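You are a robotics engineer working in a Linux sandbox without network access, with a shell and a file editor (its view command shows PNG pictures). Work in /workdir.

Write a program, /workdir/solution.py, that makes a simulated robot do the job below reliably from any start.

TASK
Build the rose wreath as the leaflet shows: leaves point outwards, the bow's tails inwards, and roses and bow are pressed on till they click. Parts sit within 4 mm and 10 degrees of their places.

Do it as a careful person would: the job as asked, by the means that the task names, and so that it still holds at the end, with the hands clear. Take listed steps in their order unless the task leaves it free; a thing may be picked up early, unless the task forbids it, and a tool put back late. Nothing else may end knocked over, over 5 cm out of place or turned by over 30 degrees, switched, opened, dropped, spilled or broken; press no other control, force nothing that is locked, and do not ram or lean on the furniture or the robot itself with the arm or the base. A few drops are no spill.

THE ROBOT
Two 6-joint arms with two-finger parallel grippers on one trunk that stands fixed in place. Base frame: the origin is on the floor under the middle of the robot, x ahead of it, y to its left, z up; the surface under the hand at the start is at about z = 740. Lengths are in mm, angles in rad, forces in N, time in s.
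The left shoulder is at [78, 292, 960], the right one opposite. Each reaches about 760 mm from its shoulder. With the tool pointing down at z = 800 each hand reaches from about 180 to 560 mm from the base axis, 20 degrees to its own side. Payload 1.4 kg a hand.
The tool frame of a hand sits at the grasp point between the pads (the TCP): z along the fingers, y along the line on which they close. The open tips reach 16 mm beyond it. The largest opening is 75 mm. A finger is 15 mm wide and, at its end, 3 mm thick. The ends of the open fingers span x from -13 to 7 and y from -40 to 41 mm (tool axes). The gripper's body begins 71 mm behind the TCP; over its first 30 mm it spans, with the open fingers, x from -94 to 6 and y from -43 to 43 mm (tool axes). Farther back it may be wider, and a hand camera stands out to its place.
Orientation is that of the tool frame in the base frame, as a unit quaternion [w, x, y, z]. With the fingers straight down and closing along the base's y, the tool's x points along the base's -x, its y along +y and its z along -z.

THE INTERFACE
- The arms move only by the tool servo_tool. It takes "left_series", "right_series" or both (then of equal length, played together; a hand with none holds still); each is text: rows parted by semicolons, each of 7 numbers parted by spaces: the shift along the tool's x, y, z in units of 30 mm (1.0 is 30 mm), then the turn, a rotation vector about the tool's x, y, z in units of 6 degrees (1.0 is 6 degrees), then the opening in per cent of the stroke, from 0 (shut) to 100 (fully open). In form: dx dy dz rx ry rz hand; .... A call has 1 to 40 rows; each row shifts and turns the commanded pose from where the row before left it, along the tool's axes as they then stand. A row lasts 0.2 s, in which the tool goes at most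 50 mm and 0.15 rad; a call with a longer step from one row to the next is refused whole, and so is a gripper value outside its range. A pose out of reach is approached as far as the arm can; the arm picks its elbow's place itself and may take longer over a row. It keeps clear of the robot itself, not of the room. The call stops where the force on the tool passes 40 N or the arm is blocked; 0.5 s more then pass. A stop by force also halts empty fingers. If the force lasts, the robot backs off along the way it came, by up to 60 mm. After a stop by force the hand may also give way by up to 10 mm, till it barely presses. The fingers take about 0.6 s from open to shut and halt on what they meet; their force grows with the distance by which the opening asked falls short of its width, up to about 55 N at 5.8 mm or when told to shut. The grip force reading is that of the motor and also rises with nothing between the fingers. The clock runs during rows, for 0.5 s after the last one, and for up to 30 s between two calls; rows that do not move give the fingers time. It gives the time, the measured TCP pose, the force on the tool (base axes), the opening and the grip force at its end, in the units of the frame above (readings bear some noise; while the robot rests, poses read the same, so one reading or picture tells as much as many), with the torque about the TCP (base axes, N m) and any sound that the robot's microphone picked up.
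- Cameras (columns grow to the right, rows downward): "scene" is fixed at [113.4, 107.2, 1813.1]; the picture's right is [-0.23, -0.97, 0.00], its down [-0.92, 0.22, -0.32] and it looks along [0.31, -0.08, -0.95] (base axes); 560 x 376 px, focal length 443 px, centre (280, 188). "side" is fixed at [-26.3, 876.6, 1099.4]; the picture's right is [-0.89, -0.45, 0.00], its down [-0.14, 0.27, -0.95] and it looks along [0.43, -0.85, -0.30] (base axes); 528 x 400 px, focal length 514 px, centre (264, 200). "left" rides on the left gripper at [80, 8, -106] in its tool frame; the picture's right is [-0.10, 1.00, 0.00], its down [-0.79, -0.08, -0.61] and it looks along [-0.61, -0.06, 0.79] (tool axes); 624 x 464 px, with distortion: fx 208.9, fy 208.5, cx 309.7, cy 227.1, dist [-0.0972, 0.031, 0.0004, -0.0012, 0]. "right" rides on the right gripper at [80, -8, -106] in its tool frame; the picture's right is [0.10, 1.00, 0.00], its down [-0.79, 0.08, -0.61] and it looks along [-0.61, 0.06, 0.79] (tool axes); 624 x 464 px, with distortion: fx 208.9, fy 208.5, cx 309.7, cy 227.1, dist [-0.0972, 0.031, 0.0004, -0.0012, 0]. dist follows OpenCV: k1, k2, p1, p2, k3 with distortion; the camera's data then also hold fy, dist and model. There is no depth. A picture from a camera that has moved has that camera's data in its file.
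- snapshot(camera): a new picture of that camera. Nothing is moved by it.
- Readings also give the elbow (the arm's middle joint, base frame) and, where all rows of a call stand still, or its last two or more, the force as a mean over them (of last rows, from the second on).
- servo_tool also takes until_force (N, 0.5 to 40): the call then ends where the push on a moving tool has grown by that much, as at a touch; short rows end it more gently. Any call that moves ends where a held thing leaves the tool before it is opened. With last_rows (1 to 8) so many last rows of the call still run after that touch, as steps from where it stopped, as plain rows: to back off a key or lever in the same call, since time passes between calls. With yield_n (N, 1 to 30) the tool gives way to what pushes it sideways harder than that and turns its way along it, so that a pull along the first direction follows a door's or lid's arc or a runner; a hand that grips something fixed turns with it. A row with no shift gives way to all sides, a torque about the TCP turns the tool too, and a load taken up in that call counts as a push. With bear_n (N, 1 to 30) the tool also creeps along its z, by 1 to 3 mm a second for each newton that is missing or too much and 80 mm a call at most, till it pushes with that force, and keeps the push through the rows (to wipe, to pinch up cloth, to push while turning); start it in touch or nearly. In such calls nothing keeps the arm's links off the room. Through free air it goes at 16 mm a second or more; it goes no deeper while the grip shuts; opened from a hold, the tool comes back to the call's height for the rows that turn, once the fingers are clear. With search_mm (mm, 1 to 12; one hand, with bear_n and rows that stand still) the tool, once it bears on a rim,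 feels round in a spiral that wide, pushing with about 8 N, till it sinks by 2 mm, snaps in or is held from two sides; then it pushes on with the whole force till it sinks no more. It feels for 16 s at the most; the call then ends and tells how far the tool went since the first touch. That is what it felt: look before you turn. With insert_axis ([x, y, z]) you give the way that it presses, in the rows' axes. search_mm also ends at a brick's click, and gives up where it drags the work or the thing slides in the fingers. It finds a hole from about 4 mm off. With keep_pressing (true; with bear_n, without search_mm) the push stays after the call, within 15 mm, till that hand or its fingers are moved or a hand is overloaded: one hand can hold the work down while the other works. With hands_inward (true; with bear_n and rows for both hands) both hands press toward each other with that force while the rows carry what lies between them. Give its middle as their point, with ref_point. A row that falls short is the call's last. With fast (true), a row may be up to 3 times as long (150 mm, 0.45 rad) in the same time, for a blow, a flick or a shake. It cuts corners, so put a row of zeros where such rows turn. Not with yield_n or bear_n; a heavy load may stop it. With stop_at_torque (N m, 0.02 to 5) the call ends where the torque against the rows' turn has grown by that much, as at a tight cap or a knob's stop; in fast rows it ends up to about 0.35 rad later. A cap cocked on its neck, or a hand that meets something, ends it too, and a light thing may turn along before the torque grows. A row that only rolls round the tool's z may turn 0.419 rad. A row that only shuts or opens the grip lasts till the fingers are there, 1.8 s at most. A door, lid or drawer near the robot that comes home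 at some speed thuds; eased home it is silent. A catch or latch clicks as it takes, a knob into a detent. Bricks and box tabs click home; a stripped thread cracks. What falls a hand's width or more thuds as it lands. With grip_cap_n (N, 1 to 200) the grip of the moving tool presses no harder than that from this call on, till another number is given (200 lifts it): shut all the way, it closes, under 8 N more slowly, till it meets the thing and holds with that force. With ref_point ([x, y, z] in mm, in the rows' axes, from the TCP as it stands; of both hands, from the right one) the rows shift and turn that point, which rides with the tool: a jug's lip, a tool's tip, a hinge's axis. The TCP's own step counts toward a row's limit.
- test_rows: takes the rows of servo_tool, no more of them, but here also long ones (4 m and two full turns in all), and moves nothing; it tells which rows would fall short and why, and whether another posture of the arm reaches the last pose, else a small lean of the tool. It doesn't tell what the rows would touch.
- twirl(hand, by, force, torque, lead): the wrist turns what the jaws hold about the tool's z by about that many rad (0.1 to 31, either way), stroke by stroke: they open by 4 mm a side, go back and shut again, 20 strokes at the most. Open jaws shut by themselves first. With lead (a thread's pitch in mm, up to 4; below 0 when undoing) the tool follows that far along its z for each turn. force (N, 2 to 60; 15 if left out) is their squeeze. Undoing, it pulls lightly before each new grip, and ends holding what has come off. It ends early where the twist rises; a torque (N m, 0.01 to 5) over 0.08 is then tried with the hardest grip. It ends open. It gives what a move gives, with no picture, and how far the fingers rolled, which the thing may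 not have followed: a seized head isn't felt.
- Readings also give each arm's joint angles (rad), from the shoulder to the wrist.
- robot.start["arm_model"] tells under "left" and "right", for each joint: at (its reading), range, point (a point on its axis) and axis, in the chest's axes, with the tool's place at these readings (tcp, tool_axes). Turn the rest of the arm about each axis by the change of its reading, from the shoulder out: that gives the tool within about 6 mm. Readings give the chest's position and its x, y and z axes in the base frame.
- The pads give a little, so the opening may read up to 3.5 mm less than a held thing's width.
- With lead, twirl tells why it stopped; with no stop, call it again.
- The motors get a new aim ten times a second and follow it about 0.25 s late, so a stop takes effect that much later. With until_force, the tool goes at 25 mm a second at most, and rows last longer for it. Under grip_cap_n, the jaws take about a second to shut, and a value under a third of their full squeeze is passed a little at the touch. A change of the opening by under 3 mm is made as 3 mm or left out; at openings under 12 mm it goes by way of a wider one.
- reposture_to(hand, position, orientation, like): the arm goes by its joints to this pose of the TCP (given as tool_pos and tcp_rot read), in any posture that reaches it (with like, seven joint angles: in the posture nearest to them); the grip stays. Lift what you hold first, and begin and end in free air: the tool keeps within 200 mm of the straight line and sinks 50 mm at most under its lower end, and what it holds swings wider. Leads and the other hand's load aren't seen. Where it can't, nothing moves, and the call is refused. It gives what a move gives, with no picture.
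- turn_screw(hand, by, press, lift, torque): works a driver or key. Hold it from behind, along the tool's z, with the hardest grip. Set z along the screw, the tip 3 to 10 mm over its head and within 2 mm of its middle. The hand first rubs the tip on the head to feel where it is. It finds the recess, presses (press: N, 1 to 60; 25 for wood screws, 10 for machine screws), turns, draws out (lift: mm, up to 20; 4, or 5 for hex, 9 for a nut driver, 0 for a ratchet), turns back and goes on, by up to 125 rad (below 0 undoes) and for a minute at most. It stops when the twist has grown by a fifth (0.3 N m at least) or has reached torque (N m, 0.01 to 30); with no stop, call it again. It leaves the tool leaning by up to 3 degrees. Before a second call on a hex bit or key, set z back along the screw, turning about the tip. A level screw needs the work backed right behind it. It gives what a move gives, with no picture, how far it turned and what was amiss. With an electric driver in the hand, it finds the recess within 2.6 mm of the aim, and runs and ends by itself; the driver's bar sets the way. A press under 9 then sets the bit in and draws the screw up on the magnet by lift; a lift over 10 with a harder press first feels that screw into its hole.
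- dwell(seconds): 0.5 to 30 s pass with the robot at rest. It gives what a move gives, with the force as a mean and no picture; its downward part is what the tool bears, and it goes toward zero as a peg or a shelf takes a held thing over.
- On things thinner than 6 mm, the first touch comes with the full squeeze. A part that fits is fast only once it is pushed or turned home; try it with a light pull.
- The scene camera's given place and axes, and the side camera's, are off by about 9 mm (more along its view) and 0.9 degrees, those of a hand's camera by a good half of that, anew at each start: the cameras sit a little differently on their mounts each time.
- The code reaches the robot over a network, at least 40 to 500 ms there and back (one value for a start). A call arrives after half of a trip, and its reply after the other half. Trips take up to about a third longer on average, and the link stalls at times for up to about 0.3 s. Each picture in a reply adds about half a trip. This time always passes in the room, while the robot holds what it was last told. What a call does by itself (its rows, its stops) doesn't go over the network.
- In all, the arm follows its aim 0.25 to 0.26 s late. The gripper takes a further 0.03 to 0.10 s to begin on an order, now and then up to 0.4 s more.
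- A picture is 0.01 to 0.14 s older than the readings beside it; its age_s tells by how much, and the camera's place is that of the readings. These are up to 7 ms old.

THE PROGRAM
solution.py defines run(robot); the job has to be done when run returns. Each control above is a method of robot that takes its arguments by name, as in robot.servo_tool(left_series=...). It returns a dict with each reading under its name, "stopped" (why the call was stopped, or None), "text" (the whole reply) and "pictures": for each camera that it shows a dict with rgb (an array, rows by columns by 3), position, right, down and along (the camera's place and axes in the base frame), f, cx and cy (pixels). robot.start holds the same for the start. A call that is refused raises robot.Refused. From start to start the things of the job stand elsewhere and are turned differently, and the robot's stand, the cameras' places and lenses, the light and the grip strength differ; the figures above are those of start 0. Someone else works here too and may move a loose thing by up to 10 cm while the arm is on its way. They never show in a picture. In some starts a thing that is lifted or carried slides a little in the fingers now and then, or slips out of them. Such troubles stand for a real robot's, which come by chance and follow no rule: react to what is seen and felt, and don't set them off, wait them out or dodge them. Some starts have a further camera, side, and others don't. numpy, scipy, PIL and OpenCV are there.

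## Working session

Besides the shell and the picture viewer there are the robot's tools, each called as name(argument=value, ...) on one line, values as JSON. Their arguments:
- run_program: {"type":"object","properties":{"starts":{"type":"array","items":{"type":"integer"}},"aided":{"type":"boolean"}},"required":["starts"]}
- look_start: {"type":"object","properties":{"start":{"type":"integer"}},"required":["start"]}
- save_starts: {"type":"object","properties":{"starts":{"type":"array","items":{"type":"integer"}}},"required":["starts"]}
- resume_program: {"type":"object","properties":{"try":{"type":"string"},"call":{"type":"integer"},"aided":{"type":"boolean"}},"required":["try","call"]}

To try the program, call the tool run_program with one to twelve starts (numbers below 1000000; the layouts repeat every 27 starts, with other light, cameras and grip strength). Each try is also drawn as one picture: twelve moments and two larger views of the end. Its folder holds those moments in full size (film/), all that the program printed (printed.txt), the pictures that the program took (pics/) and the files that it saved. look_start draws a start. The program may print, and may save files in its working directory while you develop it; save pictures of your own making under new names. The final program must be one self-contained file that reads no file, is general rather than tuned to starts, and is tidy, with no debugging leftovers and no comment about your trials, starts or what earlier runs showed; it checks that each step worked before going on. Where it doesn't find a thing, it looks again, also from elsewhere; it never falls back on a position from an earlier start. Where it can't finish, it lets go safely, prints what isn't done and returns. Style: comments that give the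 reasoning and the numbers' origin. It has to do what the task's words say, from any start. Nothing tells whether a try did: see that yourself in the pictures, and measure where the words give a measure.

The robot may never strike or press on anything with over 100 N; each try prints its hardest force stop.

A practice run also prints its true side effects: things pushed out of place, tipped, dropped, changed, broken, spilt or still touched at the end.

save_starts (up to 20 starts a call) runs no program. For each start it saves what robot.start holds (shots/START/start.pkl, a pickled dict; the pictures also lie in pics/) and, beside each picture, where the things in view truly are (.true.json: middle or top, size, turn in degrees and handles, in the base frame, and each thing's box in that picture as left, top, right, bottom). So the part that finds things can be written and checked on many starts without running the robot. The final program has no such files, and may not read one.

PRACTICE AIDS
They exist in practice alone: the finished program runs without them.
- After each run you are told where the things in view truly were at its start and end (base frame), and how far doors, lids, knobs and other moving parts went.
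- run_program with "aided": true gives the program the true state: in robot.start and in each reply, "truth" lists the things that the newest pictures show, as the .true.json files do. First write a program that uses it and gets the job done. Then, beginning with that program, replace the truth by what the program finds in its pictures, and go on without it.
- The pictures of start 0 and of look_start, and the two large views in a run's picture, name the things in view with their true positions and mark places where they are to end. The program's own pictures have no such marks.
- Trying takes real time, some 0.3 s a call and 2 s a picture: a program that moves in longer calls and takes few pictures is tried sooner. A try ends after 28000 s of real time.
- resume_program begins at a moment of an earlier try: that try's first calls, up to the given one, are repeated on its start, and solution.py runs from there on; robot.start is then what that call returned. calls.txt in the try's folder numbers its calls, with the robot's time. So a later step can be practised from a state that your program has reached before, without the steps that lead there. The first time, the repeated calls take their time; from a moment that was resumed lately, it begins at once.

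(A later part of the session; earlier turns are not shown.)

```bash
cd /workdir && cat src/g_grasps.py src/h_bench.py
```

```text
# ---------------------------------------------------------------- grasps

APPROACH = 38.0  # the straight run along the fingers before a grasp and after a release


def grips(kind):
    """Pairs of faces that the fingers can close on: middle, direction, width, cost, and whether the part can be fitted so."""
    across = [rot_z(angle)[:, 0] for angle in np.arange(0, 180, 15) * DEG]
    if kind in ROSES:
        return [([0, 0, 20], [1, 0, 0], 44, 0, True), ([0, 0, 4], [1, 0, 0], 26, 0.8, False)]
    if kind == "leaf":
        return [([24, 0, 17.3], [0, 1, 0], 37.2, 0, True), ([0, 0, 0], [0, 1, 0], 6.9, 1.5, False), ([0, 0, -4], [1, 0, 0], 3, 2, False)] + \
               [([25, 12 * side, 18], unit(np.array([-0.25, -0.2 * side, 1])), 3, 2, False) for side in (-1, 1)]
    if kind == "bow":
        return [([0, 0, 20], [1, 0, 0], 19, 0.2, True), ([0, 0, 18], [0, 1, 0], 62.6, 0, True)] + \
               [([0, 0, 4], way, 26, 1.5, False) for way in across[::2]]
    return [([*polar(RING_MID, angle), 9.5], rot_z(angle * DEG)[:, 0], 34.6, abs(angle) / 30, True) for angle in (0, -15, 15, -29, 29)] + \
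           [([*polar(RING_MID, angle), 18.5], way, 5.7, 2.5, False) for angle in PEGS[kind] for way in across]


class Grasps:
    """All the ways to hold one kind of part, as tool poses in the part's frame."""

    DEPTHS = {5: 0.0, 8: 0.05, 11: 0.25, 13: 0.6}  # the tool's z at the contact, and the cost of so little overlap
    # A grasp may be askew, for a part that is hard to reach: the part then lines up as the fingers close.
    SKEWS = [np.zeros(3)] + [rot_y(way) @ [angle * DEG, 0, 0] for angle in (12, 24) for way in np.arange(0, 360, 60) * DEG]

    def __init__(self, kind):
        self.points = thin(SHAPES[kind].surface, 2.5).astype(np.float32)
        # A rose is the same at every turn about its axis.
        self.turns = np.array([pose(rot_z(angle * DEG)) for angle in range(0, 360, 15 if kind in ROSES else 360)])
        rounds = np.array([rot_y(angle) @ rot_z(flip) for angle in np.arange(0, 360, 7.5) * DEG for flip in (0, np.pi)])
        columns = []
        for grip, (middle, way, width, cost, fits) in enumerate(grips(kind)):
            frame = Rotation.align_vectors([way], [[0, 1, 0]])[0].as_matrix()
            for depth, shallow in self.DEPTHS.items():
                straight = stack(frame @ rounds, middle) @ pose(None, [0, 0, -depth])
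                for skew in self.SKEWS[:1 if cost > 2 else None]:
                    angle = np.linalg.norm(skew)
                    tools = stack(frame @ rot(skew) @ rounds, middle) @ pose(None, [0, 0, -depth])
                    numbers = width, cost + shallow + angle / (8 * DEG), fits and angle < 0.3, grip
                    columns.append((tools.astype(np.float32), straight.astype(np.float32), *(np.full(len(rounds), x) for x in numbers)))
        self.tools, self.held, self.widths, self.costs, self.fits, self.grip = (np.concatenate(column) for column in zip(*columns))
        self.needs = np.full(len(self.tools), -1.0)

    def span(self, tools, beside):
        """How far from the middle the part reaches between the fingers; endless if it meets the body."""
        local = (self.points - tools[:, None, :3, 3]) @ tools[:, :3, :3]
        x, y, z = np.moveaxis(local, -1, 0)
        between_fingers = (z < 16 + beside) & (x < 7 + beside) & (x > finger_back(z) - beside)
        return np.where(z.min(1) < -55, np.inf, (np.abs(y) * between_fingers).max(1))

    def opening(self, chosen):
        """The opening that each grasp needs; endless where the fingers would close on something else."""
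        unknown = np.unique(chosen[self.needs[chosen] < 0])
        for some in np.array_split(unknown, len(unknown) // 200 + 1):
            wide = 2 * self.span(self.tools[some], 3.0)
            sound = (2 * self.span(self.held[some], 0.5) < self.widths[some] + 4) & (wide < 67)
            self.needs[some] = np.where(sound, np.minimum(wide + 14, 75), np.inf)
        return self.needs[chosen]


grasps_of = functools.lru_cache(Grasps)


def effort(arm, T, width, least):
    """What it costs an arm to work at each tool pose; endless if a joint has less room than the least."""
    costs = np.full(len(T), np.inf)
    likely = np.flatnonzero((T[:, 2, 2] < -0.5) & (T[:, 2, 3] + 16 * T[:, 2, 2] - np.abs(T[:, 2, 1]) * (width / 2 + 3) > TABLE))
    if len(likely):
        room = np.minimum(arm.room(T[likely]), arm.room(T[likely] @ pose(None, [0, 0, -APPROACH])))
        # The joints' jitter grows as the arm nears a stop or stretches out.
        costs[likely] = np.where(room > least, 5 * np.maximum(0.2 - room, 0) + 2 * (1 + T[likely, 2, 2]), np.inf)
    return costs


def hindrance(T, opening, width, heights):
    """What the things around add to that, when the hand comes in along its fingers and shuts them."""
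    back = [T @ pose(None, [0, 0, -APPROACH * share]) for share in (0.3, 0.65, 1)]
    good = np.isfinite(opening)
    for poses, widths in ((T, opening), (T, width), *((poses, opening) for poses in back)):
        good[good] = heights.free(poses[good], widths[good])
    roomy = good.copy()
    roomy[good] = heights.free(T[good], opening[good], beside=4) & heights.free(back[0][good], opening[good], 4, 3)
    return np.where(good, 0.8 * ~roomy, np.inf)


def takes(arm, grasps, P, chosen, tools, heights, least=-0.04, extra=None):
    """For each pose of a part and each chosen grasp: the least cost over the part's turns, and the tool pose that has it.

    Where an extra cost for each pair is given, only the cheapest pair of all is sure to be worked out."""
    T = (P[:, None, None] @ grasps.turns @ tools[:, None]).astype(np.float32)
    shape, T = T.shape[:3], T.reshape(-1, 4, 4)
    numbers = np.broadcast_to(chosen[:, None], shape).ravel()
    bounds = effort(arm, T, grasps.widths[numbers], least) + (0 if extra is None else np.repeat(extra.ravel(), shape[2]))
    order, costs = np.argsort(bounds)[:np.isfinite(bounds).sum()], np.full(len(T), np.inf)
    for begin in range(0, len(order), 500):
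        some = order[begin:begin + 500]
        if extra is not None and costs.min() <= bounds[some[0]]:
            break
        costs[some] = bounds[some] + hindrance(T[some], grasps.opening(numbers[some]), grasps.widths[numbers[some]], heights)
    best = costs.reshape(shape).argmin(2) + shape[2] * np.arange(shape[0] * shape[1]).reshape(shape[:2])
    return costs[best], T[best].astype(float)


def varied(tools, costs, count):
    """The cheapest of each bunch of grasps that point alike."""
    order, cell = np.argsort(costs)[:np.isfinite(costs).sum()], 0.15
    while len(order) > count:
        features = np.c_[tools[order, :3, 2] / cell, tools[order, :3, 0] / 1.2, tools[order, :3, 3] / (150 * cell)]
        order, cell = order[np.sort(np.unique(features.round(), axis=0, return_index=True)[1])], cell * 1.3
        if cell > 1:
            break
    return order[:count]


class Planner:
    """Works out the next move for one loose part: to a seat, or to a spot from which it can be brought there."""

    DETOUR = 3.0  # the cost of putting a part down and taking it up again

    def __init__(self, arms, part, seats, heights, spots, direct):
        self.arms, self.part, self.seats, self.heights, self.spots, self.direct = arms, part, seats, heights, spots, direct
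        self.grasps = grasps_of(part.kind)

    def seating(self, arm, chosen, tools):
        costs, T = takes(arm, self.grasps, self.seats, chosen, tools, self.heights, 0.06)
        return np.where(self.grasps.fits[chosen], costs, np.inf), T

    def onward(self, P):
        """What it will cost to go on from each pose."""
        grasps, best = self.grasps, np.full(len(P), np.inf)
        plain = np.flatnonzero(grasps.fits & (grasps.costs < 0.55))
        for arm in self.arms:
            rest = self.seating(arm, plain, grasps.held[plain])[0].min(0) + grasps.costs[plain]
            some = varied(grasps.tools[plain], rest, 20)
            if len(some):
                costs, _ = takes(arm, grasps, P, plain[some], grasps.tools[plain[some]], self.heights, 0.05)
                best = np.minimum(best, (costs + rest[some]).min(1))
        # Where one more detour is needed, nearer and more upright is better.
        distance = np.linalg.norm(P[:, :2, 3] - self.seats[:, :2, 3].mean(0), axis=1)
        return np.minimum(best, 1.5 * self.DETOUR + distance / 100 + 2 * (1 - P[:, 2, 2]))

    def releases(self):
        """Poses in which the part may be let go, and what each costs; it may lean, as long as it falls the right way."""
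        kind, poses, costs = self.part.kind, [], []
        tilts = [0, 64] if kind in ROSES and self.part.T[2, 2] < 0.9 else RESTS[kind][:1]
        for tilt in tilts:
            yaws = np.arange(0, 360, 360 if kind in ROSES and not tilt else 30) * DEG
            R = np.tile([rot_z(yaw) for yaw in yaws], (len(self.spots), 1, 1))
            places = np.repeat(self.spots[:, :2], len(yaws), 0)
            onward = self.onward(resting(self.part.shape, R @ rot_y(tilt * DEG), places, self.heights)) + np.repeat(self.spots[:, 2], len(yaws))
            for lean in [(0, 0), (0, 18), (0, -18), (18, 0), (-18, 0)]:
                poses.append(resting(self.part.shape, R @ rot(np.r_[lean, 0] * DEG) @ rot_y(tilt * DEG), places, self.heights))
                costs.append(self.DETOUR + onward + 1.2 * any(lean))
        return pose(None, 1.5 * UP) @ np.concatenate(poses), np.concatenate(costs)

    def deliver(self, arm, chosen, tools, spent):
        """The cheapest end for any of some grasps: the cost, the grasp's place in the list, the tool's pose and the seat's number."""
        best = (np.inf, None, None, None)
        if self.direct:
            costs, T = self.seating(arm, chosen, tools)
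            seat, i = np.unravel_index((costs + spent).argmin(), costs.shape)
            best = (costs[seat, i] + spent[i], i, T[seat, i], seat)
        if best[0] > spent.min() + self.DETOUR + 0.5 and len(self.spots):
            some = varied(tools, spent, 36)
            costs, T = takes(arm, self.grasps, self.releases[0], chosen[some], tools[some], self.heights, 0, self.releases[1][:, None] + spent[some])
            spot, i = np.unravel_index(costs.argmin(), costs.shape)
            best = min(best, (costs[spot, i], some[i], T[spot, i], None), key=lambda each: each[0])
        return best

    def plan(self):
        """The cost of the whole move, the arm, the grasp and the tool's pose at the part; awkward grasps are only tried in need."""
        grasps, best = self.grasps, (np.inf, None, None, None)
        for low, high in ((0, 0.7), (0.7, 2.4), (2.4, 9)):
            if best[0] < low + self.DETOUR + 1:
                break
            chosen, options = np.flatnonzero((grasps.costs >= low) & (grasps.costs < high)), []
            for arm in self.arms:
                (costs,), (T,) = takes(arm, grasps, self.part.T[None], chosen, grasps.tools[chosen], self.heights)
                spent = costs + grasps.costs[chosen] + 1.5 * np.array([(arm.side, grasps.grip[i]) in self.part.failed for i in chosen])
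                good = varied(grasps.tools[chosen], spent, 250)
                options += [(spent[good].min(), arm, chosen[good], spent[good], T[good])] if len(good) else []
            for least, arm, numbers, spent, T in sorted(options, key=lambda option: option[0]):
                if least < best[0]:
                    cost, i, _, _ = self.deliver(arm, numbers, grasps.held[numbers], spent)
                    best = (cost, arm, numbers[i], T[i]) if cost < best[0] else best
        return best
# ---------------------------------------------------------------- the bench: moving about and looking

class Part:
    """One of the sixteen parts; once it sits on an arc, its pose follows that arc's."""

    def __init__(self, kind, T):
        self.kind, self.shape, self.host, self.local = kind, SHAPES[kind], None, T
        self.seat, self.setbacks, self.failed = None, 0, set()

    @property
    def T(self):
        return self.local if self.host is None else self.host.T @ self.local

    @T.setter
    def T(self, T):
        self.local = T if self.host is None else inv(self.host.T) @ T

    @property
    def middle(self):
        return apply(self.T, self.shape.middle)


class Bench:
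    """Both arms, and what is known of the table and the things on it."""

    def __init__(self, robot):
        self.robot = robot
        self.arms = [Arm(robot, "left"), Arm(robot, "right")]
        self.parts, self.ground, self.calibration, self.scene_pose = [], Heights(), None, None
        self.tints = {}  # for each camera, the colours of the table and of the boards

    def other(self, arm):
        return self.arms[arm is self.arms[0]]

    def nearest_arm(self, point):
        return min(self.arms, key=lambda arm: np.linalg.norm(arm.kin.foot - point[:2]))

    def things(self, *skipped):
        skipped += tuple(arm.load for arm in self.arms)
        return [(part.shape, part.T) for part in self.parts if part not in skipped]

    def around(self, point, *skipped):
        return [(shape, T) for shape, T in self.things(*skipped) if np.linalg.norm(apply(T, shape.middle) - point) < 190]

    def heights(self, *skipped):
        return self.ground.including(self.things(*skipped))

    def airspace(self):
        """The heights for moving about: a part, 33 mm high, may lie anywhere, since things get moved unseen."""
        return Heights(np.maximum(self.heights().top, np.minimum(self.ground.top, BOARD_TOP) + 33))

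    # ---- moving

    def route(self, arm, goal, heights, balls=None):
        """The lowest free way to a pose: up, across with the joints turning evenly, and down."""
        start, seat = arm.tool, arm.seat()
        low, high = sorted((start[2, 3], goal[2, 3]))
        for level in (low, high, *(high + rise for rise in (12, 25, 40, 60, 90, 130, 190))):
            first, last = (self.raised(arm, T, level) for T in (start, goal))
            ends = arm.kin.inverse(inv(seat) @ np.array([first, last]))
            if np.isnan(ends).any():
                continue
            count = int(np.abs((ends[1] - ends[0]) * [1, 1, 1, 0.8, 0.6, 0.6]).max() / 0.04) + 1
            swept = np.array([seat @ arm.kin.forward(q) for q in np.linspace(*ends, 2 * (count // 2) + 3)])
            even = swept.copy()
            even[:, 2, 3] = np.linspace(first[2, 3], last[2, 3], len(even))
            for across in (even, swept):
                # The tool strays by about a centimetre on the move.
                if arm.room(across).min() > -0.1 and heights.free(across, max(arm.width, arm.opening * 0.75), 12, 7).all() \
                        and (not arm.load or heights.clears(across @ arm.hold, arm.load.shape.sparse, 14, 8).all()):
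                    legs = [(start, first, line(start, first, 25)), (first, last, across[2::2]), (last, goal, line(last, goal, 25))]
                    legs = [arm.posture(leg) for A, B, leg in legs if gap(A, B)[0] + 100 * gap(A, B)[1] > 1]
                    least = balls and min(10, apart(arm_balls(arm, arm.q), balls) - 3)
                    if not any(np.isnan(leg).any() for leg in legs) and \
                            (not balls or all(apart(arm_balls(arm, q), balls) > least for leg in legs for q in leg)):
                        return legs
        return None

    def raised(self, arm, T, level):
        """A pose lifted to a level; an arm that is nearly stretched out draws in as it rises."""
        rise, inward = max(0, level - T[2, 3]), unit(np.r_[arm.kin.foot - T[:2, 3], 0])
        options = np.array([shifted(T, rise * (UP + share * inward)) for share in (0, 0.25, 0.5, 0.8)])
        return options[np.minimum(arm.room(options), min(0, arm.room(T) - 0.01)).argmax()]

    def travel(self, arm, goal):
        other, heights = self.other(arm), self.airspace()
        legs = self.route(arm, goal, heights, arm_balls(other, other.q))
        if legs is None and goal is not arm.parking and self.route(arm, goal, heights) is not None:
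            self.park(arm if other.load else other)
            legs = self.route(arm, goal, heights, arm_balls(other, other.q))
        if legs is None:
            raise Trouble("no free way for the %s arm" % arm.side)
        for leg in legs:
            arm.follow(leg, rest=1)

    def park(self, arm):
        if gap(arm.tool, arm.parking)[0] > 40:
            self.travel(arm, arm.parking)

    # ---- looking

    def snap(self, arm, learn=False):
        """A picture by a hand's camera; the boards' edges in it can refine the calibration."""
        reply = self.robot.snapshot(camera=arm.side)
        picture = reply["pictures"][arm.side]
        arm.note(camera_pose(picture) @ inv(arm.mount))
        view = View(picture, arm.camera(arm.q, arm.slack)[0], *self.tints.get(arm.side, ()))
        view.arm, view.q, view.slack, view.width = arm, arm.q, arm.slack, arm.width
        view = view.behind([(hand_shape(round(each.width)), each.tool) for each in self.arms])
        if learn:
            self.calibration.measure(view.behind(self.things()))
            self.calibration.solve(1)
            view.T = arm.camera(arm.q, arm.slack)[0]
        note(self, view, reply)  #DEV
        return view

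    def overview(self):
        """A picture by the scene camera, with both arms out of its way."""
        for arm in self.arms:
            self.park(arm)
        return View(self.robot.snapshot(camera="scene")["pictures"]["scene"], self.scene_pose, *self.tints.get("scene", ()))

    def viewpoint(self, arm, target, distances, wish, heights, sightlines):
        """A free pose from which the camera has a clear sight of a point; wish gives the cost of each direction to look from."""
        azimuth = np.arctan2(*(target[:2] - arm.kin.foot)[::-1])
        out, side, roll = grid(np.arange(-0.5, 1.3, 0.2), np.arange(-0.9, 0.91, 0.3), np.arange(-1.8, 1.9, 0.36)).T
        R = Rotation.from_euler("ZYX", np.c_[azimuth + 0 * out, -out, side]).as_matrix() @ \
            Rotation.from_rotvec(np.outer(roll, UP)).as_matrix() @ TOOL_DOWN
        # The fingers hide the lower half of the picture; these directions lie in the upper one.
        sights = [distance * unit(np.array([a, b, 1.0])) for distance in distances for a in (-0.3, -0.17) for b in (-0.4, 0, 0.4)]
        T = np.concatenate([stack(R, target - R @ (arm.eye[:3, 3] + sight)) for sight in sights])
        T = T[arm.room(T) > 0.06]
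        offsets = (T @ arm.eye)[:, :3, 3] - target
        costs = wish(unit(offsets)) + np.linalg.norm(offsets, axis=1) / 250 + 0.08 * np.abs(arm.posture(T) - arm.q).max(1) if len(T) else []
        other = self.other(arm)
        balls = arm_balls(other, other.q) if other.load else None
        order = np.argsort(costs)
        for some in np.array_split(order, len(order) // 300 + 1):
            rays = target + offsets[some, None] * np.linspace(0.22, 1, 16)[:, None]
            good = heights.free(T[some], 75, 20, 12) & (rays[..., 2] > sightlines.under(rays, 4)).all(1)
            for i, ray in zip(some[good], rays[good]):
                # The hand that is watched still has to sink and lean, hence the wide berth.
                if not balls or apart(arm_balls(arm, arm.posture(T[i])), balls) > 40 and \
                        apart((ray, np.zeros(len(ray))), (balls[0][1:], 0.62 * balls[1][1:])) > 0:
                    return costs[i], T[i]
        return np.inf, None

    def view_of(self, target, wish, arms, distances=(165, 215, 290), learn=True):
        """A picture of a point, by the first of the arms that can get one."""
        heights, sightlines = self.airspace(), self.heights()
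        for arm in arms:
            _, T = self.viewpoint(arm, target, distances, wish, heights, sightlines)
            if T is not None and self.route(arm, T, heights) is not None:
                self.travel(arm, T)
                return self.snap(arm, learn)
        raise Trouble("no viewpoint")

    def close_views(self, point, count=2):
        """Pictures of a point from steeply above, and then from other sides."""
        arm, views = self.nearest_arm(point), []
        for _ in range(count):
            had = unit(np.reshape([view.T[:3, 3] - point for view in views], (-1, 3)))
            wish = lambda ways: 3 * np.maximum(ways @ had.T - 0.6, 0).sum(1) + np.abs(ways[:, 2] - (0.65 if views else 0.9)) * (1 if views else 3)
            views.append(self.view_of(point, wish, [arm, self.other(arm)]))
        return views

    # ---- getting to know the table

    def calibrate(self):
        """Find the two boards from above, learn the arms' errors from pictures of them, and map the table."""
        for arm in self.arms:
            arm.swing(arm.parking)
        scene, turns = self.overview(), np.arange(-24, 25, 2) * DEG
        first = find_board(scene, (280, -560), (620, 680), turns)[1]
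        sides = ((-620, first[1] - 380), (first[1] + 380, 740))  # the gap between the boards is wider than the wreath
        second = max((find_board(scene, (280, low), (620, high), turns) for low, high in sides if low < high), key=lambda found: found[0])[1]
        boards = sorted((first, second), key=lambda place: -place[1])
        self.calibration, views = Calibration(self.arms, boards), []
        for arm, own in zip(self.arms, boards):
            for between_boards, distance, roll, out, side in Calibration.POSTURES:
                target = np.r_[np.mean(boards, 0)[:2] if between_boards else own[:2], TABLE]
                azimuth = np.arctan2(*(target[:2] - arm.kin.foot)[::-1])
                R = np.array([rot_z(azimuth) @ rot_y(-out - more) @ rot_x(side * arm.sign) @ rot_z(roll * arm.sign) @ TOOL_DOWN
                              for more in np.arange(0, 0.8, 0.1)])
                T = stack(R, target - R @ (arm.eye[:3, 3] + distance * np.array([-0.2, 0, 0.98])))
                for reachable in T[arm.room(T) > 0.1][:1]:
                    arm.swing(reachable)
                    views.append(self.snap(arm))
            arm.swing(arm.parking)
        self.calibration.start(views)
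        boards = self.calibration.boards
        guesses = [Guess(BOARD, lying(place), loose(1e-3, 1e-5), [scene], trust=on_top) for place in boards]
        fit(guesses, (12, 8, 5, 3, 2, 2), [loose(12, 0.016)])
        scene.T = self.scene_pose = guesses[0].views[0].T
        points = np.vstack([apply(lying(place, BOARD_TOP), at_height(grid(*[np.arange(-100, 101, 8)] * 2), 0)) for place in boards])
        for name, own in (("scene", [scene]), *((arm.side, [view for view in views if view.arm is arm]) for arm in self.arms)):
            board = np.median(np.concatenate([view.board_tints(points) for view in own]))
            self.tints[name] = np.median([view.wood for view in own], 0), board
            for view in own:
                view.board = board
        self.ground = map_table([scene] + views, boards)
        return [scene] + views

    def missing(self):
        return [kind for kind, count in STOCK.items() for _ in range(count - sum(part.kind == kind for part in self.parts))]

    def recount(self, views):
        """Find missing parts in some pictures; whatever is doubtful in them gets a closer look."""
        find_parts(views, self.ground, self.things, self.missing, self.close_views, lambda kind, T: self.parts.append(Part(kind, T)))

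    def hunt(self):
        """Look all over the table for missing parts."""
        views, boards = [self.overview()], self.calibration.boards
        for y in np.linspace(boards[0, 1] + 130, boards[1, 1] - 190, 4):
            for x in boards[:, 0].mean() + np.array([-130, 170]):
                point = np.array([x, y, BOARD_TOP]) + np.r_[np.random.uniform(-30, 30, 2), 0]
                with contextlib.suppress(Trouble):
                    views.append(self.view_of(point, lambda ways: 3 - 3 * ways[:, 2], [self.nearest_arm(point)], (270, 330)))
        self.recount(views)

    def inspect(self, part):
        """Measure a loose part's pose from near by; if it is not there any more, look for it."""
        views = self.close_views(part.middle)
        for last in (False, True):
            near = [view.behind(self.around(part.middle, part)) for view in views]
            quality, _, T = search([part.kind], part.middle, 12, near, self.heights(part), part.T)
            mark(views, "look %.2f" % quality, (part.kind, T))  #DEV
            if quality > (FOUND if last else SURE):
                part.T = T
                return
            if not last:
                views += self.close_views(part.middle, 3)[1:]
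        self.parts.remove(part)
        self.recount(views)
        raise Trouble("the %s is not where it was" % NAMES[part.kind])
```

```bash
cd /workdir && cat exps/dev.py; cat exps/e23.py; cat exps/e22.py; cat exps/e15.py; cat seen.py; cat build.py; cat findtest.py; cat truth.py
```

```text
import pickle,time
np.set_printoptions(precision=1,suppress=True,linewidth=200)
def save(b): pickle.dump((b.robot.start['arm_model'] if 'arm_model' in b.robot.start else None,None,LOG,[(a.errors,a.mount) for a in b.arms],b.calibration.boards),open('data.pkl','wb'))
def from_truth(t,kind):
    R=rot_z(t['yaw']*DEG); c=np.array(t['centre'])+[-9,0,0]
    if kind=='leaf': return pose(R@rot_y(t['tilt']*DEG),c)@pose(None,[-21.5,0,-4.5])
    if kind=='bow': return pose(R@rot_z(np.pi/2),c)@pose(None,[18.5,0,-14.4])
    if kind in('plain','looped'): return pose(R@rot_z(np.pi/2),c)@pose(None,[-74.5-16.8*(kind=='looped'),1.6,-10.8])
    return pose(rot_x(t['tilt']*DEG),c)@pose(None,[0,0,-16])
def say(r): return r['text'][:r['text'].find('clock')].strip()[:400]+str({k:v for k,v in r.items() if 'sound' in k} or '')
def rel(a,S): d=inv(S)@a.tool@a.hold; return np.r_[d[:3,3],rotvec(d[:3,:3])/DEG]
def diff(A,B): d=inv(A)@B; return np.r_[d[:3,3],rotvec(d[:3,:3])/DEG]
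def mark(v,tag,*items,focus=None):
    v.log.update(tag=tag,items=list(items))
    if focus is not None: v.log['focus']=focus
class Pk(pickle.Pickler):
    def persistent_id(s,o):
        if o is s.robot: return 'robot'
        if isinstance(o,Shape): return 'S'+next(k for k in SHAPES if SHAPES[k] is o)
        if isinstance(o,type) and o.__module__==__name__: return 'C'+o.__name__
class Un(pickle.Unpickler):
    def persistent_load(s,p): return s.robot if p=='robot' else SHAPES[p[1:]] if p[0]=='S' else globals()[p[1:]]
def stash(b,name):
    with open('/workdir/tmp/%s.pkl'%name,'wb') as f: p=Pk(f); p.robot=b.robot; p.dump(b)
def unstash(robot,name):
    u=Un(open('/workdir/tmp/%s.pkl'%name,'rb')); u.robot=robot; return u.load()
def old(robot):
    A,K,C,more=pickle.load(open('/workdir/tmp/s0.pkl','rb')); arms=[]
    for d,k in zip(A,K):
        a=Arm.__new__(Arm); a.__dict__.update(d); a.robot=robot; a.kin=Kinematics.__new__(Kinematics); a.kin.__dict__.update(k); arms.append(a); a.load=a.hold=None; a.parking=pose(rot_z(0.9*a.sign)@TOOL_DOWN,[200,520*a.sign,930])
    cal=Calibration.__new__(Calibration); cal.__dict__.update(C); cal.arms=arms
    b=Bench.__new__(Bench); b.robot,b.arms,b.calibration,b.tints=robot,arms,cal,{}
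    b.ground=Heights().including([(BOARD,lying(p)) for p in cal.boards]+[(Shape([block('grey',[0,-200,0],[40,200,250])],50),pose(None,[725,60,740]))]); b.parts=[]
    for t in more['truth']:
        k={'looped wreath arc':'looped','plain wreath arc':'plain','leaf sprig':'leaf','wreath rose':'orange','satin bow':'bow'}[t['name']]
        if k=='orange' and t['centre'][0] in(354,266,267): k='white'
        b.parts.append(Part(k,from_truth(t,k)))
    return b
def near(b,x,y): return min(b.parts,key=lambda p:np.hypot(*(p.middle[:2]-[x-9,y])))
def qlook(b,p,arms=None,zs=.5):
    c=p.middle; v=[b.view_of(c,lambda e:3*np.abs(e[:,2]-.9),arms or b.arms)]; e0=unit(v[0].T[:3,3]-c)
    v.append(b.view_of(c,lambda e:3*np.abs(e@e0-.6)+np.abs(e[:,2]-.7),[v[0].arm]))
    g=Guess(p.shape,p.T,loose([8,8,zs],[.01*zs,.01*zs,.1]),v); fit([g],(14,10,7,5,3,2,2),[loose(.5,.002)]*2); T,s=g.T,g.share; print('look',p.kind,diff(p.T,T),round(s,2)); p.T=T
    for x in v: mark(x,'look',(p.kind,T))
def qpick(b,a,p,S):
    g=grasps_of(p.kind); ch=np.flatnonzero((g.costs<1.4)&g.fits); H=b.heights(p)
    c1,T1=takes(a,p.kind,p.T,H,ch); c2,T2=takes(a,p.kind,S,H,ch,.05); c=c1+c2+g.costs[ch]; i=c.argmin(); T=T1[i]; print('grasp',c1[i],c2[i],g.costs[ch[i]],g.tools[ch[i]][:3,3])
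    assert np.isfinite(c[i])
    a.opening=g.needs[ch[i]]/.75; b.travel(a,T@pose(None,[0,0,-APPROACH])); v=b.snap(a); g_=Guess(p.shape,p.T,loose(1.,.01),[v]); fit([g_],(5,3,2)); sh=g_.share; print('pre',round(sh,2))
    if sh<.3:
        t=min([t for t in b.truth if {'plain':'plain','looped':'looped','leaf':'leaf','bow':'bow'}.get(p.kind,'rose') in t['name']],key=lambda t:np.linalg.norm(t['centre']-p.middle)); p.T=from_truth(t,p.kind); qlook(b,p,[a]); return qpick(b,a,p,S)
    a.go(T,1.2,step=8); G=inv(a.tool)@p.T; a.grip(0); a.load,a.hold=p,G; print('width',a.width)
    a.go(shifted(a.tool,[0,0,30]),step=10); return T2[i]@inv(T)@p.T
def both(b,a,arcs,target=None,s=(2,.06),out=True):
    p=a.load; v=[b.snap(a)]; w=b.other(a)
    if target is not None: e0=unit(v[0].T[:3,3]-target)
    v.append(b.view_of(target,lambda e:np.abs(e@e0)+4*np.abs(e[:,2]-.6),[w],(215,265,320)) if target is not None else b.snap(w)); T=a.tool@a.hold
    green=[(q.shape,q.T) for q in arcs] if p.kind in('leaf','plain','looped') else []
    gs=[Guess(p.shape,T,loose(*s),[x.behind(green) for x in v])]+[Guess(q.shape,q.T,loose([3,3,.8],[.004,.004,.03]),[x.behind([(p.shape,T)]+b.things(q)) for x in v]) for q in arcs]
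    fit(gs,(8,5,3,2,2) if target is not None else (4,3,2,2),[loose(.01,1e-5),loose(1.2,.003)]); G=inv(a.tool)@gs[0].T; c=pose(None,p.shape.middle)
    if out: print('  inhand',diff(a.hold@c,G@c),(gs[0].met/gs[0].shown*100).round(),'cam',diff(v[1].T,gs[0].views[1].T)[:3])
    a.hold=G
    for q,g in zip(arcs,gs[1:]):
        c=pose(None,[80,0,0])
        if out: print('  arc',diff(q.T@c,g.T@c),g.met.round(),g.shown.round())
        q.T=g.T
    for x,y in zip(v,gs[0].views): x.log['T']=y.T; mark(x,'both',(p.kind,gs[0].T),*[(q.kind,q.T) for q in arcs])
    return v
def run(robot):
    b=unstash(robot,'s4'); L,R=b.arms; arc,p=b.first,b.p; a=L
    S=lambda:arc.T@b.S; c=np.array([-1.2,-2.95,-TAB])
    def at(x,y,z,t=20): 
        Rr=rot_y(-t*DEG)@rot_x(t*DEG); return S()@pose(Rr,np.array([x-1.75,y-3.55,z])-Rr@c)@inv(a.hold)
    def where(): return apply(inv(S())@a.tool@a.hold,c)+[1.75,3.55,0]
    def path(*T): a.follow(a.posture(np.vstack([line(A,B,1.5) for A,B in zip(T,T[1:])])))
    for k,(u,v) in enumerate(((0,0),(0,0),(1.2,0),(-1.2,0),(0,1.5),(0,-1.5),(2.5,1.5),(1.2,3))):
        a.go(at(2+u,3+v,4),.8); vs=both(b,L,[arc],s=(.7,.03),out=False); a.go(at(2+u,3+v,1.5),.7); w0=where()
        path(a.tool,at(1.5+u,2.5+v,-1.5),at(-4+u,-7+v,-3.5)); w1=where(); f=a.force
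        a.go(shifted(a.tool,[0,0,-2]),step=1); w3=where()
        h=a.hold; T=arc.T; vs+=both(b,L,[arc],s=(.7,.05),out=False); w2=where(); print((u,v),w0,w1,f,w3,w2,'piv',diff(h,a.hold)[3:],'arc',diff(T@b.S,S())[[0,1,5]])
        for x in vs: x.log['focus']=[0,0,-8]
        a.go(shifted(a.tool,[0,0,9]),step=3); both(b,L,[arc],s=(1,.05),out=False)
    save(b)
def own(b,a,tag):
    v=b.snap(a); g=Guess(a.load.shape,a.tool@a.hold,loose(2,.1),[v]); fit([g],(8,5,3,2,2)); c=pose(None,[24,0,17.3]); print(' ',tag,diff(a.hold@c,inv(a.tool)@g.T@c),round(g.share,2),a.width,a.reply['stopped']); mark(v,tag,('leaf',g.T))
def run(robot):
    b=old(robot); L,R=b.arms; arc=near(b,460,399); qlook(b,arc,[L]); arc.T=lying([*arc.T[:2,3],heading_of(arc.T)],BOARD_TOP)
    p=near(b,457,239); qlook(b,p,[L],2); S=arc.T@pose(None,[87,0,RING_TOP]); S=qpick(b,L,p,S)
    for k in range(3): own(b,L,'wait'); L.send([L.command]*8)
    try:
        b.travel(L,shifted(S,[0,0,25])@inv(L.hold)); b.first,b.p,b.S=arc,p,inv(arc.T)@S; own(b,L,'there')
        both(b,L,[arc],S[:3,3]+[0,0,20],s=(3,.15)); both(b,L,[arc]); print(L.hold.round(2))
        stash(b,'s4')
    except Trouble as e: print(e)
    save(b)
def run(robot):
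    b=unstash(robot,'s2'); L,R=b.arms; first,p=b.first,b.p; a=L
    S=lambda:first.T@pose(rot_z(np.pi/2)); J=pose(None,[*polar(80,-45,-6),0])
    both(b,L,[first],apply(S()@J,[0,0,20]))
    for k,off in enumerate(((0,0),(0,0),(0,0))):
        a.go(shifted(S(),[*off,RING_TOP+3])@inv(a.hold),.8); vs=both(b,L,[first],s=(.5,.01)); a.go(shifted(S(),[*off,RING_TOP+2])@inv(a.hold),.7)
        r0=diff(S()@J,a.tool@a.hold@J); r=a.go(shifted(S(),[*off,6])@inv(a.hold),step=2); print('try',r0,'->',diff(S()@J,a.tool@a.hold@J),a.force,say(r))
        vs+=both(b,L,[first],s=(1,.05)); print('   now',diff(S()@J,a.tool@a.hold@J))
        for v in vs: v.log['focus']=[*polar(80,-45,-6),7]
        a.go(shifted(a.tool,[0,0,16]),step=3); both(b,L,[first],s=(1,.05),out=False)
    save(b)
import sys
from dev import *
def overlay(v,items,X,size,W=310):
    im,f=zoom(v.picture,X,size,W,v.T,True); im=gamma(im,.7)
    for sh,T in items:
        c=sh.outline(v,T)[0]
        if len(c):
            for u in f(apply(T,sh.marks[c])): cv2.circle(im,tuple((u*16).astype(int)),9,(255,0,255),-1,cv2.LINE_AA,4)
    return im
if __name__=='__main__':
    # seen.py run size(0=auto) slice-or-list [cols]: zoomed overlays of logged pictures that have items
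    run=sys.argv[1]; size=float(sys.argv[2]); log=[l for l in load(run)[2] if l.get('items')]; ims=[]; cols=int(sys.argv[4]) if len(sys.argv)>4 else 4
    for l in eval('log[%s]'%sys.argv[3]) if ':' in sys.argv[3] else [log[i] for i in eval(sys.argv[3]+',')]:
        v=View(l['pic'],l['T']); k,T=l['items'][0]
        im=overlay(v,[(SHAPES[k],T) for k,T in l['items']],apply(T,l.get('focus',SHAPES[k].middle)),size or (190 if k in('plain','looped') else 90),1560//cols); cv2.putText(im,str(l['tag'])+' '+l['cam'][0],(4,16),0,.5,(0,255,255),1); ims.append(im)
    montage(ims,'/workdir/tmp/seen.png',cols)
import glob,sys
src=''
for f in sorted(glob.glob('/workdir/src/*.py')): src+=open(f).read().rstrip('\n')+'\n\n\n'
for f in sys.argv[1:]: src+=open(f).read().rstrip('\n')+'\n\n\n'
open('/workdir/solution.py','w').write(src.rstrip('\n')+'\n')
compile(src,'solution.py','exec')
lib=''.join(open(f).read()+'\n\n' for f in sorted(glob.glob('/workdir/src/*.py')))
open('/workdir/lib.py','w').write(lib)
import sys,time
from dev import *
from truth import things
NAME={'looped':'looped wreath arc','plain':'plain wreath arc','leaf':'leaf sprig','orange':'wreath rose','white':'wreath rose','bow':'satin bow'}
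CEN={'looped':[91.3,-1.6,10.8],'plain':[74.5,-1.6,10.8],'leaf':[21.5,0,4.5],'orange':[0,0,16],'white':[0,0,16],'bow':[-18.5,0,14.4]}
def compare(found,start,verbose=False):
    tr=[t for t in things(start%27) if t['name'] in NAME.values()]; rows=[]
    for k,T in found:
        c=apply(T,CEN[k]); t=min([t for t in tr if t['name']==NAME[k]],key=lambda t:np.linalg.norm(c-t['centre']))
        yaw=heading_of(T)/DEG-(0 if k=='leaf' else 90)
        rows.append((k,t,c-t['centre'],np.arccos(np.clip(T[2,2],-1,1))/DEG-t['tilt'],0 if k in ROSES or t['tilt']>50 else (yaw-t['yaw']+180)%360-180))
    X=np.array([r[1]['centre'] for r in rows]); D=np.array([r[2] for r in rows]); m=np.median(D,0); bad=[]
    for k,t,d,dt,dy in rows:
        if verbose or np.linalg.norm(d-m)>7 or abs(dt)>12 or abs(dy)>10: bad.append('%s %s t%d d%s dt%d dy%d'%(k,t['centre'],t['tilt'],(d-m).round(),dt,dy))
    miss=[(t['name'],t['centre'],t['tilt']) for t in tr if not any(r[1] is t and np.linalg.norm(r[2]-m)<25 for r in rows)]
    return 'n%d off%s'%(len(rows),m.round())+''.join('\n    '+x for x in bad)+('\n    MISSING %s'%miss if miss else '')
def views_of(run):
    d=load(run); log=d[2][:17]; views=[]
    for l in log[1:]:
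        v=View(l['pic'],l['T']); views.append(v.behind([(hand_shape(75),l['tool'])]) if 0 else v)
        cv2.fillPoly(v.hidden,[np.array([[232,195],[385,195],[480,290],[430,464],[200,464],[140,290]])],255)
    sc=View(log[0]['pic']); gs=[Guess(BOARD,lying(p),loose(1e-3,1e-5),[sc],trust=lambda P:P[:,2]>13.5) for p in d[4]]
    fit(gs,(12,8,5,3,2,2),[loose(12,.016)]); sc.T=gs[0].views[0].T
    P=np.vstack([apply(lying(p),at_height(grid(np.arange(-120,121,8),np.arange(-105,106,8)),14)) for p in d[4]])
    for grp in ([sc],views[:8],views[8:]):
        t=[v.board_tints(P) for v in grp]; m=np.median(np.concatenate(t))
        for v,x in zip(grp,t): v.board=m
        if '-v' in sys.argv: print(round(m,3),[(int(1000*(np.median(x)-m)),int(1000*(np.percentile(x,5)-m))) for x in t if len(x)>50])
    return [sc]+views,d[4]
if __name__=='__main__':
    run=sys.argv[1]; views,boards=views_of(run); t=time.time(); ground=map_table(views,boards); print(time.time()-t)
    found=find_parts(views,ground,[],[k for k,n in STOCK.items() for _ in range(n)]); print(time.time()-t)
    for l in find_parts.log:
        if l[3]>.4 or '-v' in sys.argv: print(*l[:4],' '.join('%d%s%d'%(100*q,k,t) for q,k,t in l[4]))
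    print(compare(found,int(run.split('start')[1])))
    H=ground.including([(SHAPES[k],T) for k,T in found]); im=cv2.applyColorMap(np.clip(np.sqrt(H.top-TABLE+.01)*15,0,255).astype(np.uint8),cv2.COLORMAP_JET); im[~H.table]//=3; cv2.imwrite('tmp/h_%s.png'%run,im[::-1,::-1])
import json,glob,sys
def things(s):
    out=[]
    for f in sorted(glob.glob(f'/workdir/shots/{s}/pics/000_*.true.json')):
        for t in json.load(open(f))['things']:
            if not any(t['name']==o['name'] and t['centre']==o['centre'] for o in out): out.append(t)
    return out
if __name__=='__main__':
    for s in map(int,sys.argv[1:]):
        print(s)
        for t in sorted(things(s),key=lambda t:t['name']): print('  ',t['name'],t['centre'],t['yaw'],t['tilt'],{k:v for k,v in t.items() if k not in('name','centre','yaw','tilt','box','size','foot_top_z')} or '')
```

View /workdir/start0/pics/000_scene.png

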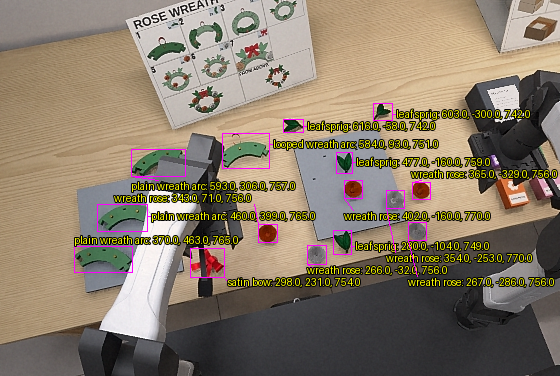

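```bash
cd /workdir && cat dev.py; python3 truth.py 0; ls runs | tail -5; ls runs/$(ls runs | tail -1); cat exps/e20.py exps/e21.py exps/e17.py exps/e19.py
```

```text
from lib import *
import pickle,glob,json
from montage import montage
from plot import panel
np.set_printoptions(precision=2,suppress=True,linewidth=200)
def load(run):
    return pickle.load(open(f'/workdir/runs/{run}/data.pkl','rb'))
def bgr(rgb): return np.ascontiguousarray(rgb[...,::-1])
def KD(p): return np.array([[p['f'],0,p['cx']],[0,p.get('fy',p['f']),p['cy']],[0,0,1]]),np.array(p.get('dist',[0]*5),float)
def camT(p):
    return pose(Rotation.from_matrix(np.array([p['right'],p['down'],p['along']]).T).as_matrix(),p['position'])
def proj(p,X,T=None):
    T=camT(p) if T is None else T
    return cv2.projectPoints(apply(inv(T),np.reshape(X,(-1,3))),np.zeros(3),np.zeros(3),*KD(p))[0].reshape(-1,2)
def zoom(p,X,size,W=400,T=None,ret=False):
    "virtual upright view centred on X, size mm across"
    T=camT(p) if T is None else T
    d=np.array(X)-T[:3,3]; D=np.linalg.norm(d); z=d/D
    up=UP if abs(z[2])<0.97 else T[:3,1]
    x=unit(np.cross(z,up)); y=np.cross(z,x)
    R=np.array([x,y,z])@T[:3,:3]; F=W*D/size
    K2=np.array([[F,0,W/2],[0,F,W/2],[0,0,1]])
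    m1,m2=cv2.initUndistortRectifyMap(*KD(p),R,K2,(W,W),cv2.CV_32FC1)
    im=cv2.remap(bgr(p['rgb']),m1,m2,cv2.INTER_CUBIC)
    if ret: return im,lambda P:(lambda c:c[:,:2]/c[:,2:]*F+W/2)((np.reshape(P,(-1,3))-T[:3,3])@np.array([x,y,z]).T)
    return im
def box_dir(p,box,T=None):
    T=camT(p) if T is None else T
    u=cv2.undistortPoints(np.array([[[(box[0]+box[2])/2,(box[1]+box[3])/2]]],float),*KD(p)).ravel()
    return T[:3,:3]@unit(np.r_[u,1])
def gamma(im,g=0.6): return (255*(im/255.)**g).astype(np.uint8)
0
   leaf sprig [457.0, 239.0, 742.0] 67.0 34 
   leaf sprig [477.0, -160.0, 759.0] 0.0 3 
   leaf sprig [280.0, -104.0, 749.0] 7.0 18 
   leaf sprig [616.0, -58.0, 742.0] 74.0 34 
   leaf sprig [603.0, -300.0, 742.0] -58.0 34 
   looped wreath arc [584.0, 93.0, 751.0] -84.0 0 
   plain wreath arc [593.0, 306.0, 757.0] -77.0 11 
   plain wreath arc [460.0, 399.0, 765.0] -90.0 0 
   plain wreath arc [370.0, 463.0, 765.0] -108.0 0 
   satin bow [298.0, 231.0, 754.0] -148.0 0 
   wreath rose [343.0, 71.0, 756.0] -41.0 0 
   wreath rose [365.0, -329.0, 756.0] 51.0 0 
   wreath rose [402.0, -160.0, 770.0] -90.0 0 
   wreath rose [354.0, -253.0, 770.0] -13.0 0 
   wreath rose [266.0, -32.0, 756.0] 49.0 0 
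   wreath rose [267.0, -286.0, 756.0] 55.0 0 
029_start0
030_start0
031_start0
032_start0
033_start0
calls.txt
data.pkl
film
film.png
pics
printed.txt
solution.py
def odd(r): return [l for l in r['text'].split('\n') if not l.startswith(('left','right','chest','clock'))]
def run(robot):
    b=unstash(robot,'s3'); L,R=b.arms; arc,p=b.first,b.p; a=L
    S=arc.T@b.S; a.opening=0
    r=robot.dwell(seconds=.5); a.take(r); R.take(r); a.command=a.read; a.load=None; p.T=S
    a.grip(0); v=b.snap(R); mark(v,'rest',(p.kind,S),(arc.kind,arc.T))
    T=pose(rot_z(heading_of(a.tool)+np.pi)@TOOL_DOWN,S[:3,3]+[0,0,16+32]); a.go(T,.8); print(diff(T,a.tool))
    for f in (5,10,14,18,24,30):
        t=a.reply['clock']; r=a.send([a.command]*5,bear_n=f); print(f,diff(T,a.tool),a.force,round(r['clock']-t,1),r['stopped'],odd(r))
        v=b.snap(R); mark(v,f,(p.kind,S),(arc.kind,arc.T))
        if 'click' in r['text']: break
    a.command=a.read; a.go(shifted(a.tool,[0,0,40]),step=10); v=b.snap(R); mark(v,'end',(p.kind,S),(arc.kind,arc.T)); save(b)
def odd(r): return [l for l in r['text'].split('\n') if not l.startswith(('left','right','chest','clock'))]
def run(robot):
    b=unstash(robot,'s3'); L,R=b.arms; arc,p=b.first,b.p; a=L
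    S=lambda:arc.T@b.S; off=(0,0)
    a.go(shifted(S(),[*off,11])@inv(a.hold),.8); vs=both(b,L,[arc],s=(.5,.01),out=False); a.go(shifted(S(),[*off,10])@inv(a.hold),.7)
    r=a.go(shifted(S(),[*off,2])@inv(a.hold),step=2); print('in',rel(a,S()))
    q0=a.q; J=a.kin.jacobian(q0); KP=np.array([80,80,80,20,10,10.])
    for f in (4,8,12,16,20,24,28):
        tau=J.T@np.r_[0,0,-f,0,0,0]/1000
        r=a.send([a.kin.forward(q0+tau/KP)]*5); w=np.r_[a.force,np.array(r['left_ft_torque'])*1000]
        e=(a.kin.inverse(a.command)-a.q)*1000; t=-a.kin.jacobian(a.q).T@w
        print(f,rel(a,S()),a.force,'e',e.round(),'tau',t.round(),odd(r),r.get('heard'))
        if odd(r): break
    r=a.send([a.kin.forward(q0)]*5); print('rest',rel(a,S()),a.force)
    a.grip(60); print(rel(a,S()),a.force); a.go(shifted(a.tool,[0,0,40]),step=10); print(rel(a,S()),a.force)
def run(robot):
    b=old(robot); L,R=b.arms; arc=near(b,460,399); qlook(b,arc,[L]); arc.T=lying([*arc.T[:2,3],heading_of(arc.T)],BOARD_TOP)
    p=near(b,343,71); qlook(b,p,[L]); S=arc.T@pose(None,[*polar(80,-23.1),RING_TOP]); S=qpick(b,L,p,S)
    b.travel(L,shifted(S,[0,0,25])@inv(L.hold)); b.first,b.p,b.S=arc,p,inv(arc.T)@S
    both(b,L,[arc],S[:3,3]+[0,0,20]); both(b,L,[arc])
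    stash(b,'s3'); save(b)
def odd(r): return [l for l in r['text'].split('\n') if not l.startswith(('left','right','chest','clock'))]
def run(robot):
    b=unstash(robot,'s3'); L,R=b.arms; arc,p=b.first,b.p; a=L
    S=lambda:arc.T@b.S
    def show(tag):
        r=a.reply; print(tag,rel(a,S()),a.force,a.width,r['stopped'],odd(r)); v=b.snap(R); mark(v,tag,(p.kind,S()),(arc.kind,arc.T))
    r=robot.dwell(seconds=.5); a.take(r); R.take(r); a.command=shifted(a.read,[0,0,-8]); show('begin')
    a.send([a.command]*10,bear_n=25); show('bear')
    r=robot.dwell(seconds=1); a.take(r); show('dwell')
    a.send([a.command]*5); show('plain')
    for k in range(3):
        a.send([shifted(a.command,[0,0,10])]*4); show('up10')
    a.grip(60); show('open'); a.grip(60); show('open2'); save(b)
```

```bash
cd /workdir && for r in 032 033; do echo == $r; cut -c1-220 runs/${r}_start0/printed.txt | tail -14; done; ls runs/033_start0/pics | head -8; cat runs/033_start0/pics/$(ls runs/033_start0/pics | grep json | tail -1) | head -c 700; echo; head -5 runs/033_start0/calls.txt | cut -c1-150; grep -l "^try" runs/*/printed.txt; du -sh runs; df -h /workdir | tail -1
```

```text
== 032
(0, 0) [1.8 2.7 1.7] [ 0.3  1.5 -2.3] [ 4.6  1.1 -1.2] [ 0.4  1.2 -2.6] piv [0.1 0.1 0. ]
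(0, 0) [2.5 3.6 1.5] [ 0.1  3.3 -0.6] [3.9 1.1 0.1] [ 0.2  3.4 -1. ] piv [ 0.2 -0.2  0.1]
(1.2, 0) [3.  2.9 1. ] [ 1.8  2.6 -0.5] [ 4.5  1.4 -0.2] [ 2.5  3.2 -0.2] piv [ 0.1 -0.1  0.1]
(-1.2, 0) [0.2 2.8 1.3] [-0.8  2.8 -0.3] [4.4 1.4 0.3] [-0.5  2.9 -1. ] piv [ 0.1 -0.   0. ]
(0, 1.5) [1.9 4.8 1.3] [ 0.3  4.8 -0.3] [ 4.8  1.1 -0.8] [ 0.6  4.5 -0.5] piv [ 0.1 -0.1  0.1]
(0, -1.5) [1.1 1.2 1.5] [-0.7  0.7 -3. ] [ 4.7  1.5 -1.2] [ 0.4  0.7 -2.9] piv [ 0.2 -0.2  0.1]
== 033
(0, 0) [2.2 3.3 1. ] [-0.5 -0.7 -1. ] [ 5.   1.4 -1.4] [ 0.7  0.  -3.2] [ 1.5  1.7 -3.3] piv [0.1 0.2 0.1] arc [-0.4 -2.1 -0.7]
(0, 0) [1.8 3.1 1.6] [-0.  -1.7 -0.8] [ 4.1  1.6 -1.5] [ 0.9 -0.6 -3. ] [ 1.7  1.3 -3.3] piv [ 0.1 -0.   0.1] arc [-0.5 -1.7 -0.7]
(1.2, 0) [3.3 2.7 1.4] [-0.9 -2.  -1.6] [ 5.   1.4 -1.7] [-0.1 -1.3 -3. ] [ 1.7  1.1 -3. ] piv [ 0.  -0.   0.1] arc [-1.3 -2.1 -1. ]
(-1.2, 0) [0.3 3.4 1.4] [-4.2 -1.5 -1.3] [ 4.5  1.5 -1.4] [-3.8 -1.5 -2. ] [-1.3  0.1 -0.8] piv [ 0.1 -0.1  0.1] arc [-2.2 -1.  -0.2]
(0, 1.5) [1.7 4.8 1.9] [-3.   0.4 -1. ] [ 5.   1.2 -1.5] [-2.6  0.7 -1.6] [-1.5  1.4 -0.8] piv [ 0.  -0.   0.1] arc [-0.8 -0.6 -0. ]
(0, -1.5) [1.6 1.1 1.7] [-2.4 -3.3 -1.4] [ 4.7  1.1 -1.7] [-2.2 -3.3 -2.2] [ 0.1 -1.3 -0.8] piv [0. 0. 0.] arc [-1.7 -1.7 -0.8]
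(2.5, 1.5) [4.6 4.6 1.6] [-0.8 -1.5 -1.8] [ 4.5  1.4 -1.4] [ 0.4 -1.2 -2.6] [ 1.6  0.6 -2.2] piv [0.1 0.  0.1] arc [-0.9 -2.  -0.6]
(1.2, 3) [3.4 6.6 1.7] [-1.4 -0.1 -1.6] [ 4.9  1.8 -1.6] [ 0.  -0.1 -2.5] [ 1.3  1.5 -1.9] piv [-0. -0.  0.] arc [-0.9 -1.2 -0.6]
087_right.json
087_right.png
092_left.json
092_left.png
093_right.json
093_right.png
100_left.json
100_left.png
{"position": [430.8, 187.2, 931.1], "right": [-0.0834, -0.7492, -0.6571], "down": [-0.9547, -0.129, 0.2682], "along": [-0.2858, 0.6497, -0.7045], "f": 208.9, "cx": 309.7, "cy": 227.1, "fy": 208.5, "dist": [-0.0972, 0.031, 0.0004, -0.0012, 0], "model": "radial", "age_s": 0.053}
1 5.3 s servo_tool
2 8.1 s servo_tool
3 8.2 s snapshot
4 11.8 s servo_tool
5 11.9 s snapshot
runs/022_start0/printed.txt
runs/023_start0/printed.txt
runs/025_start0/printed.txt
1.1G	runs
/dev/vda        252G  2.6G   79G   4% /
```

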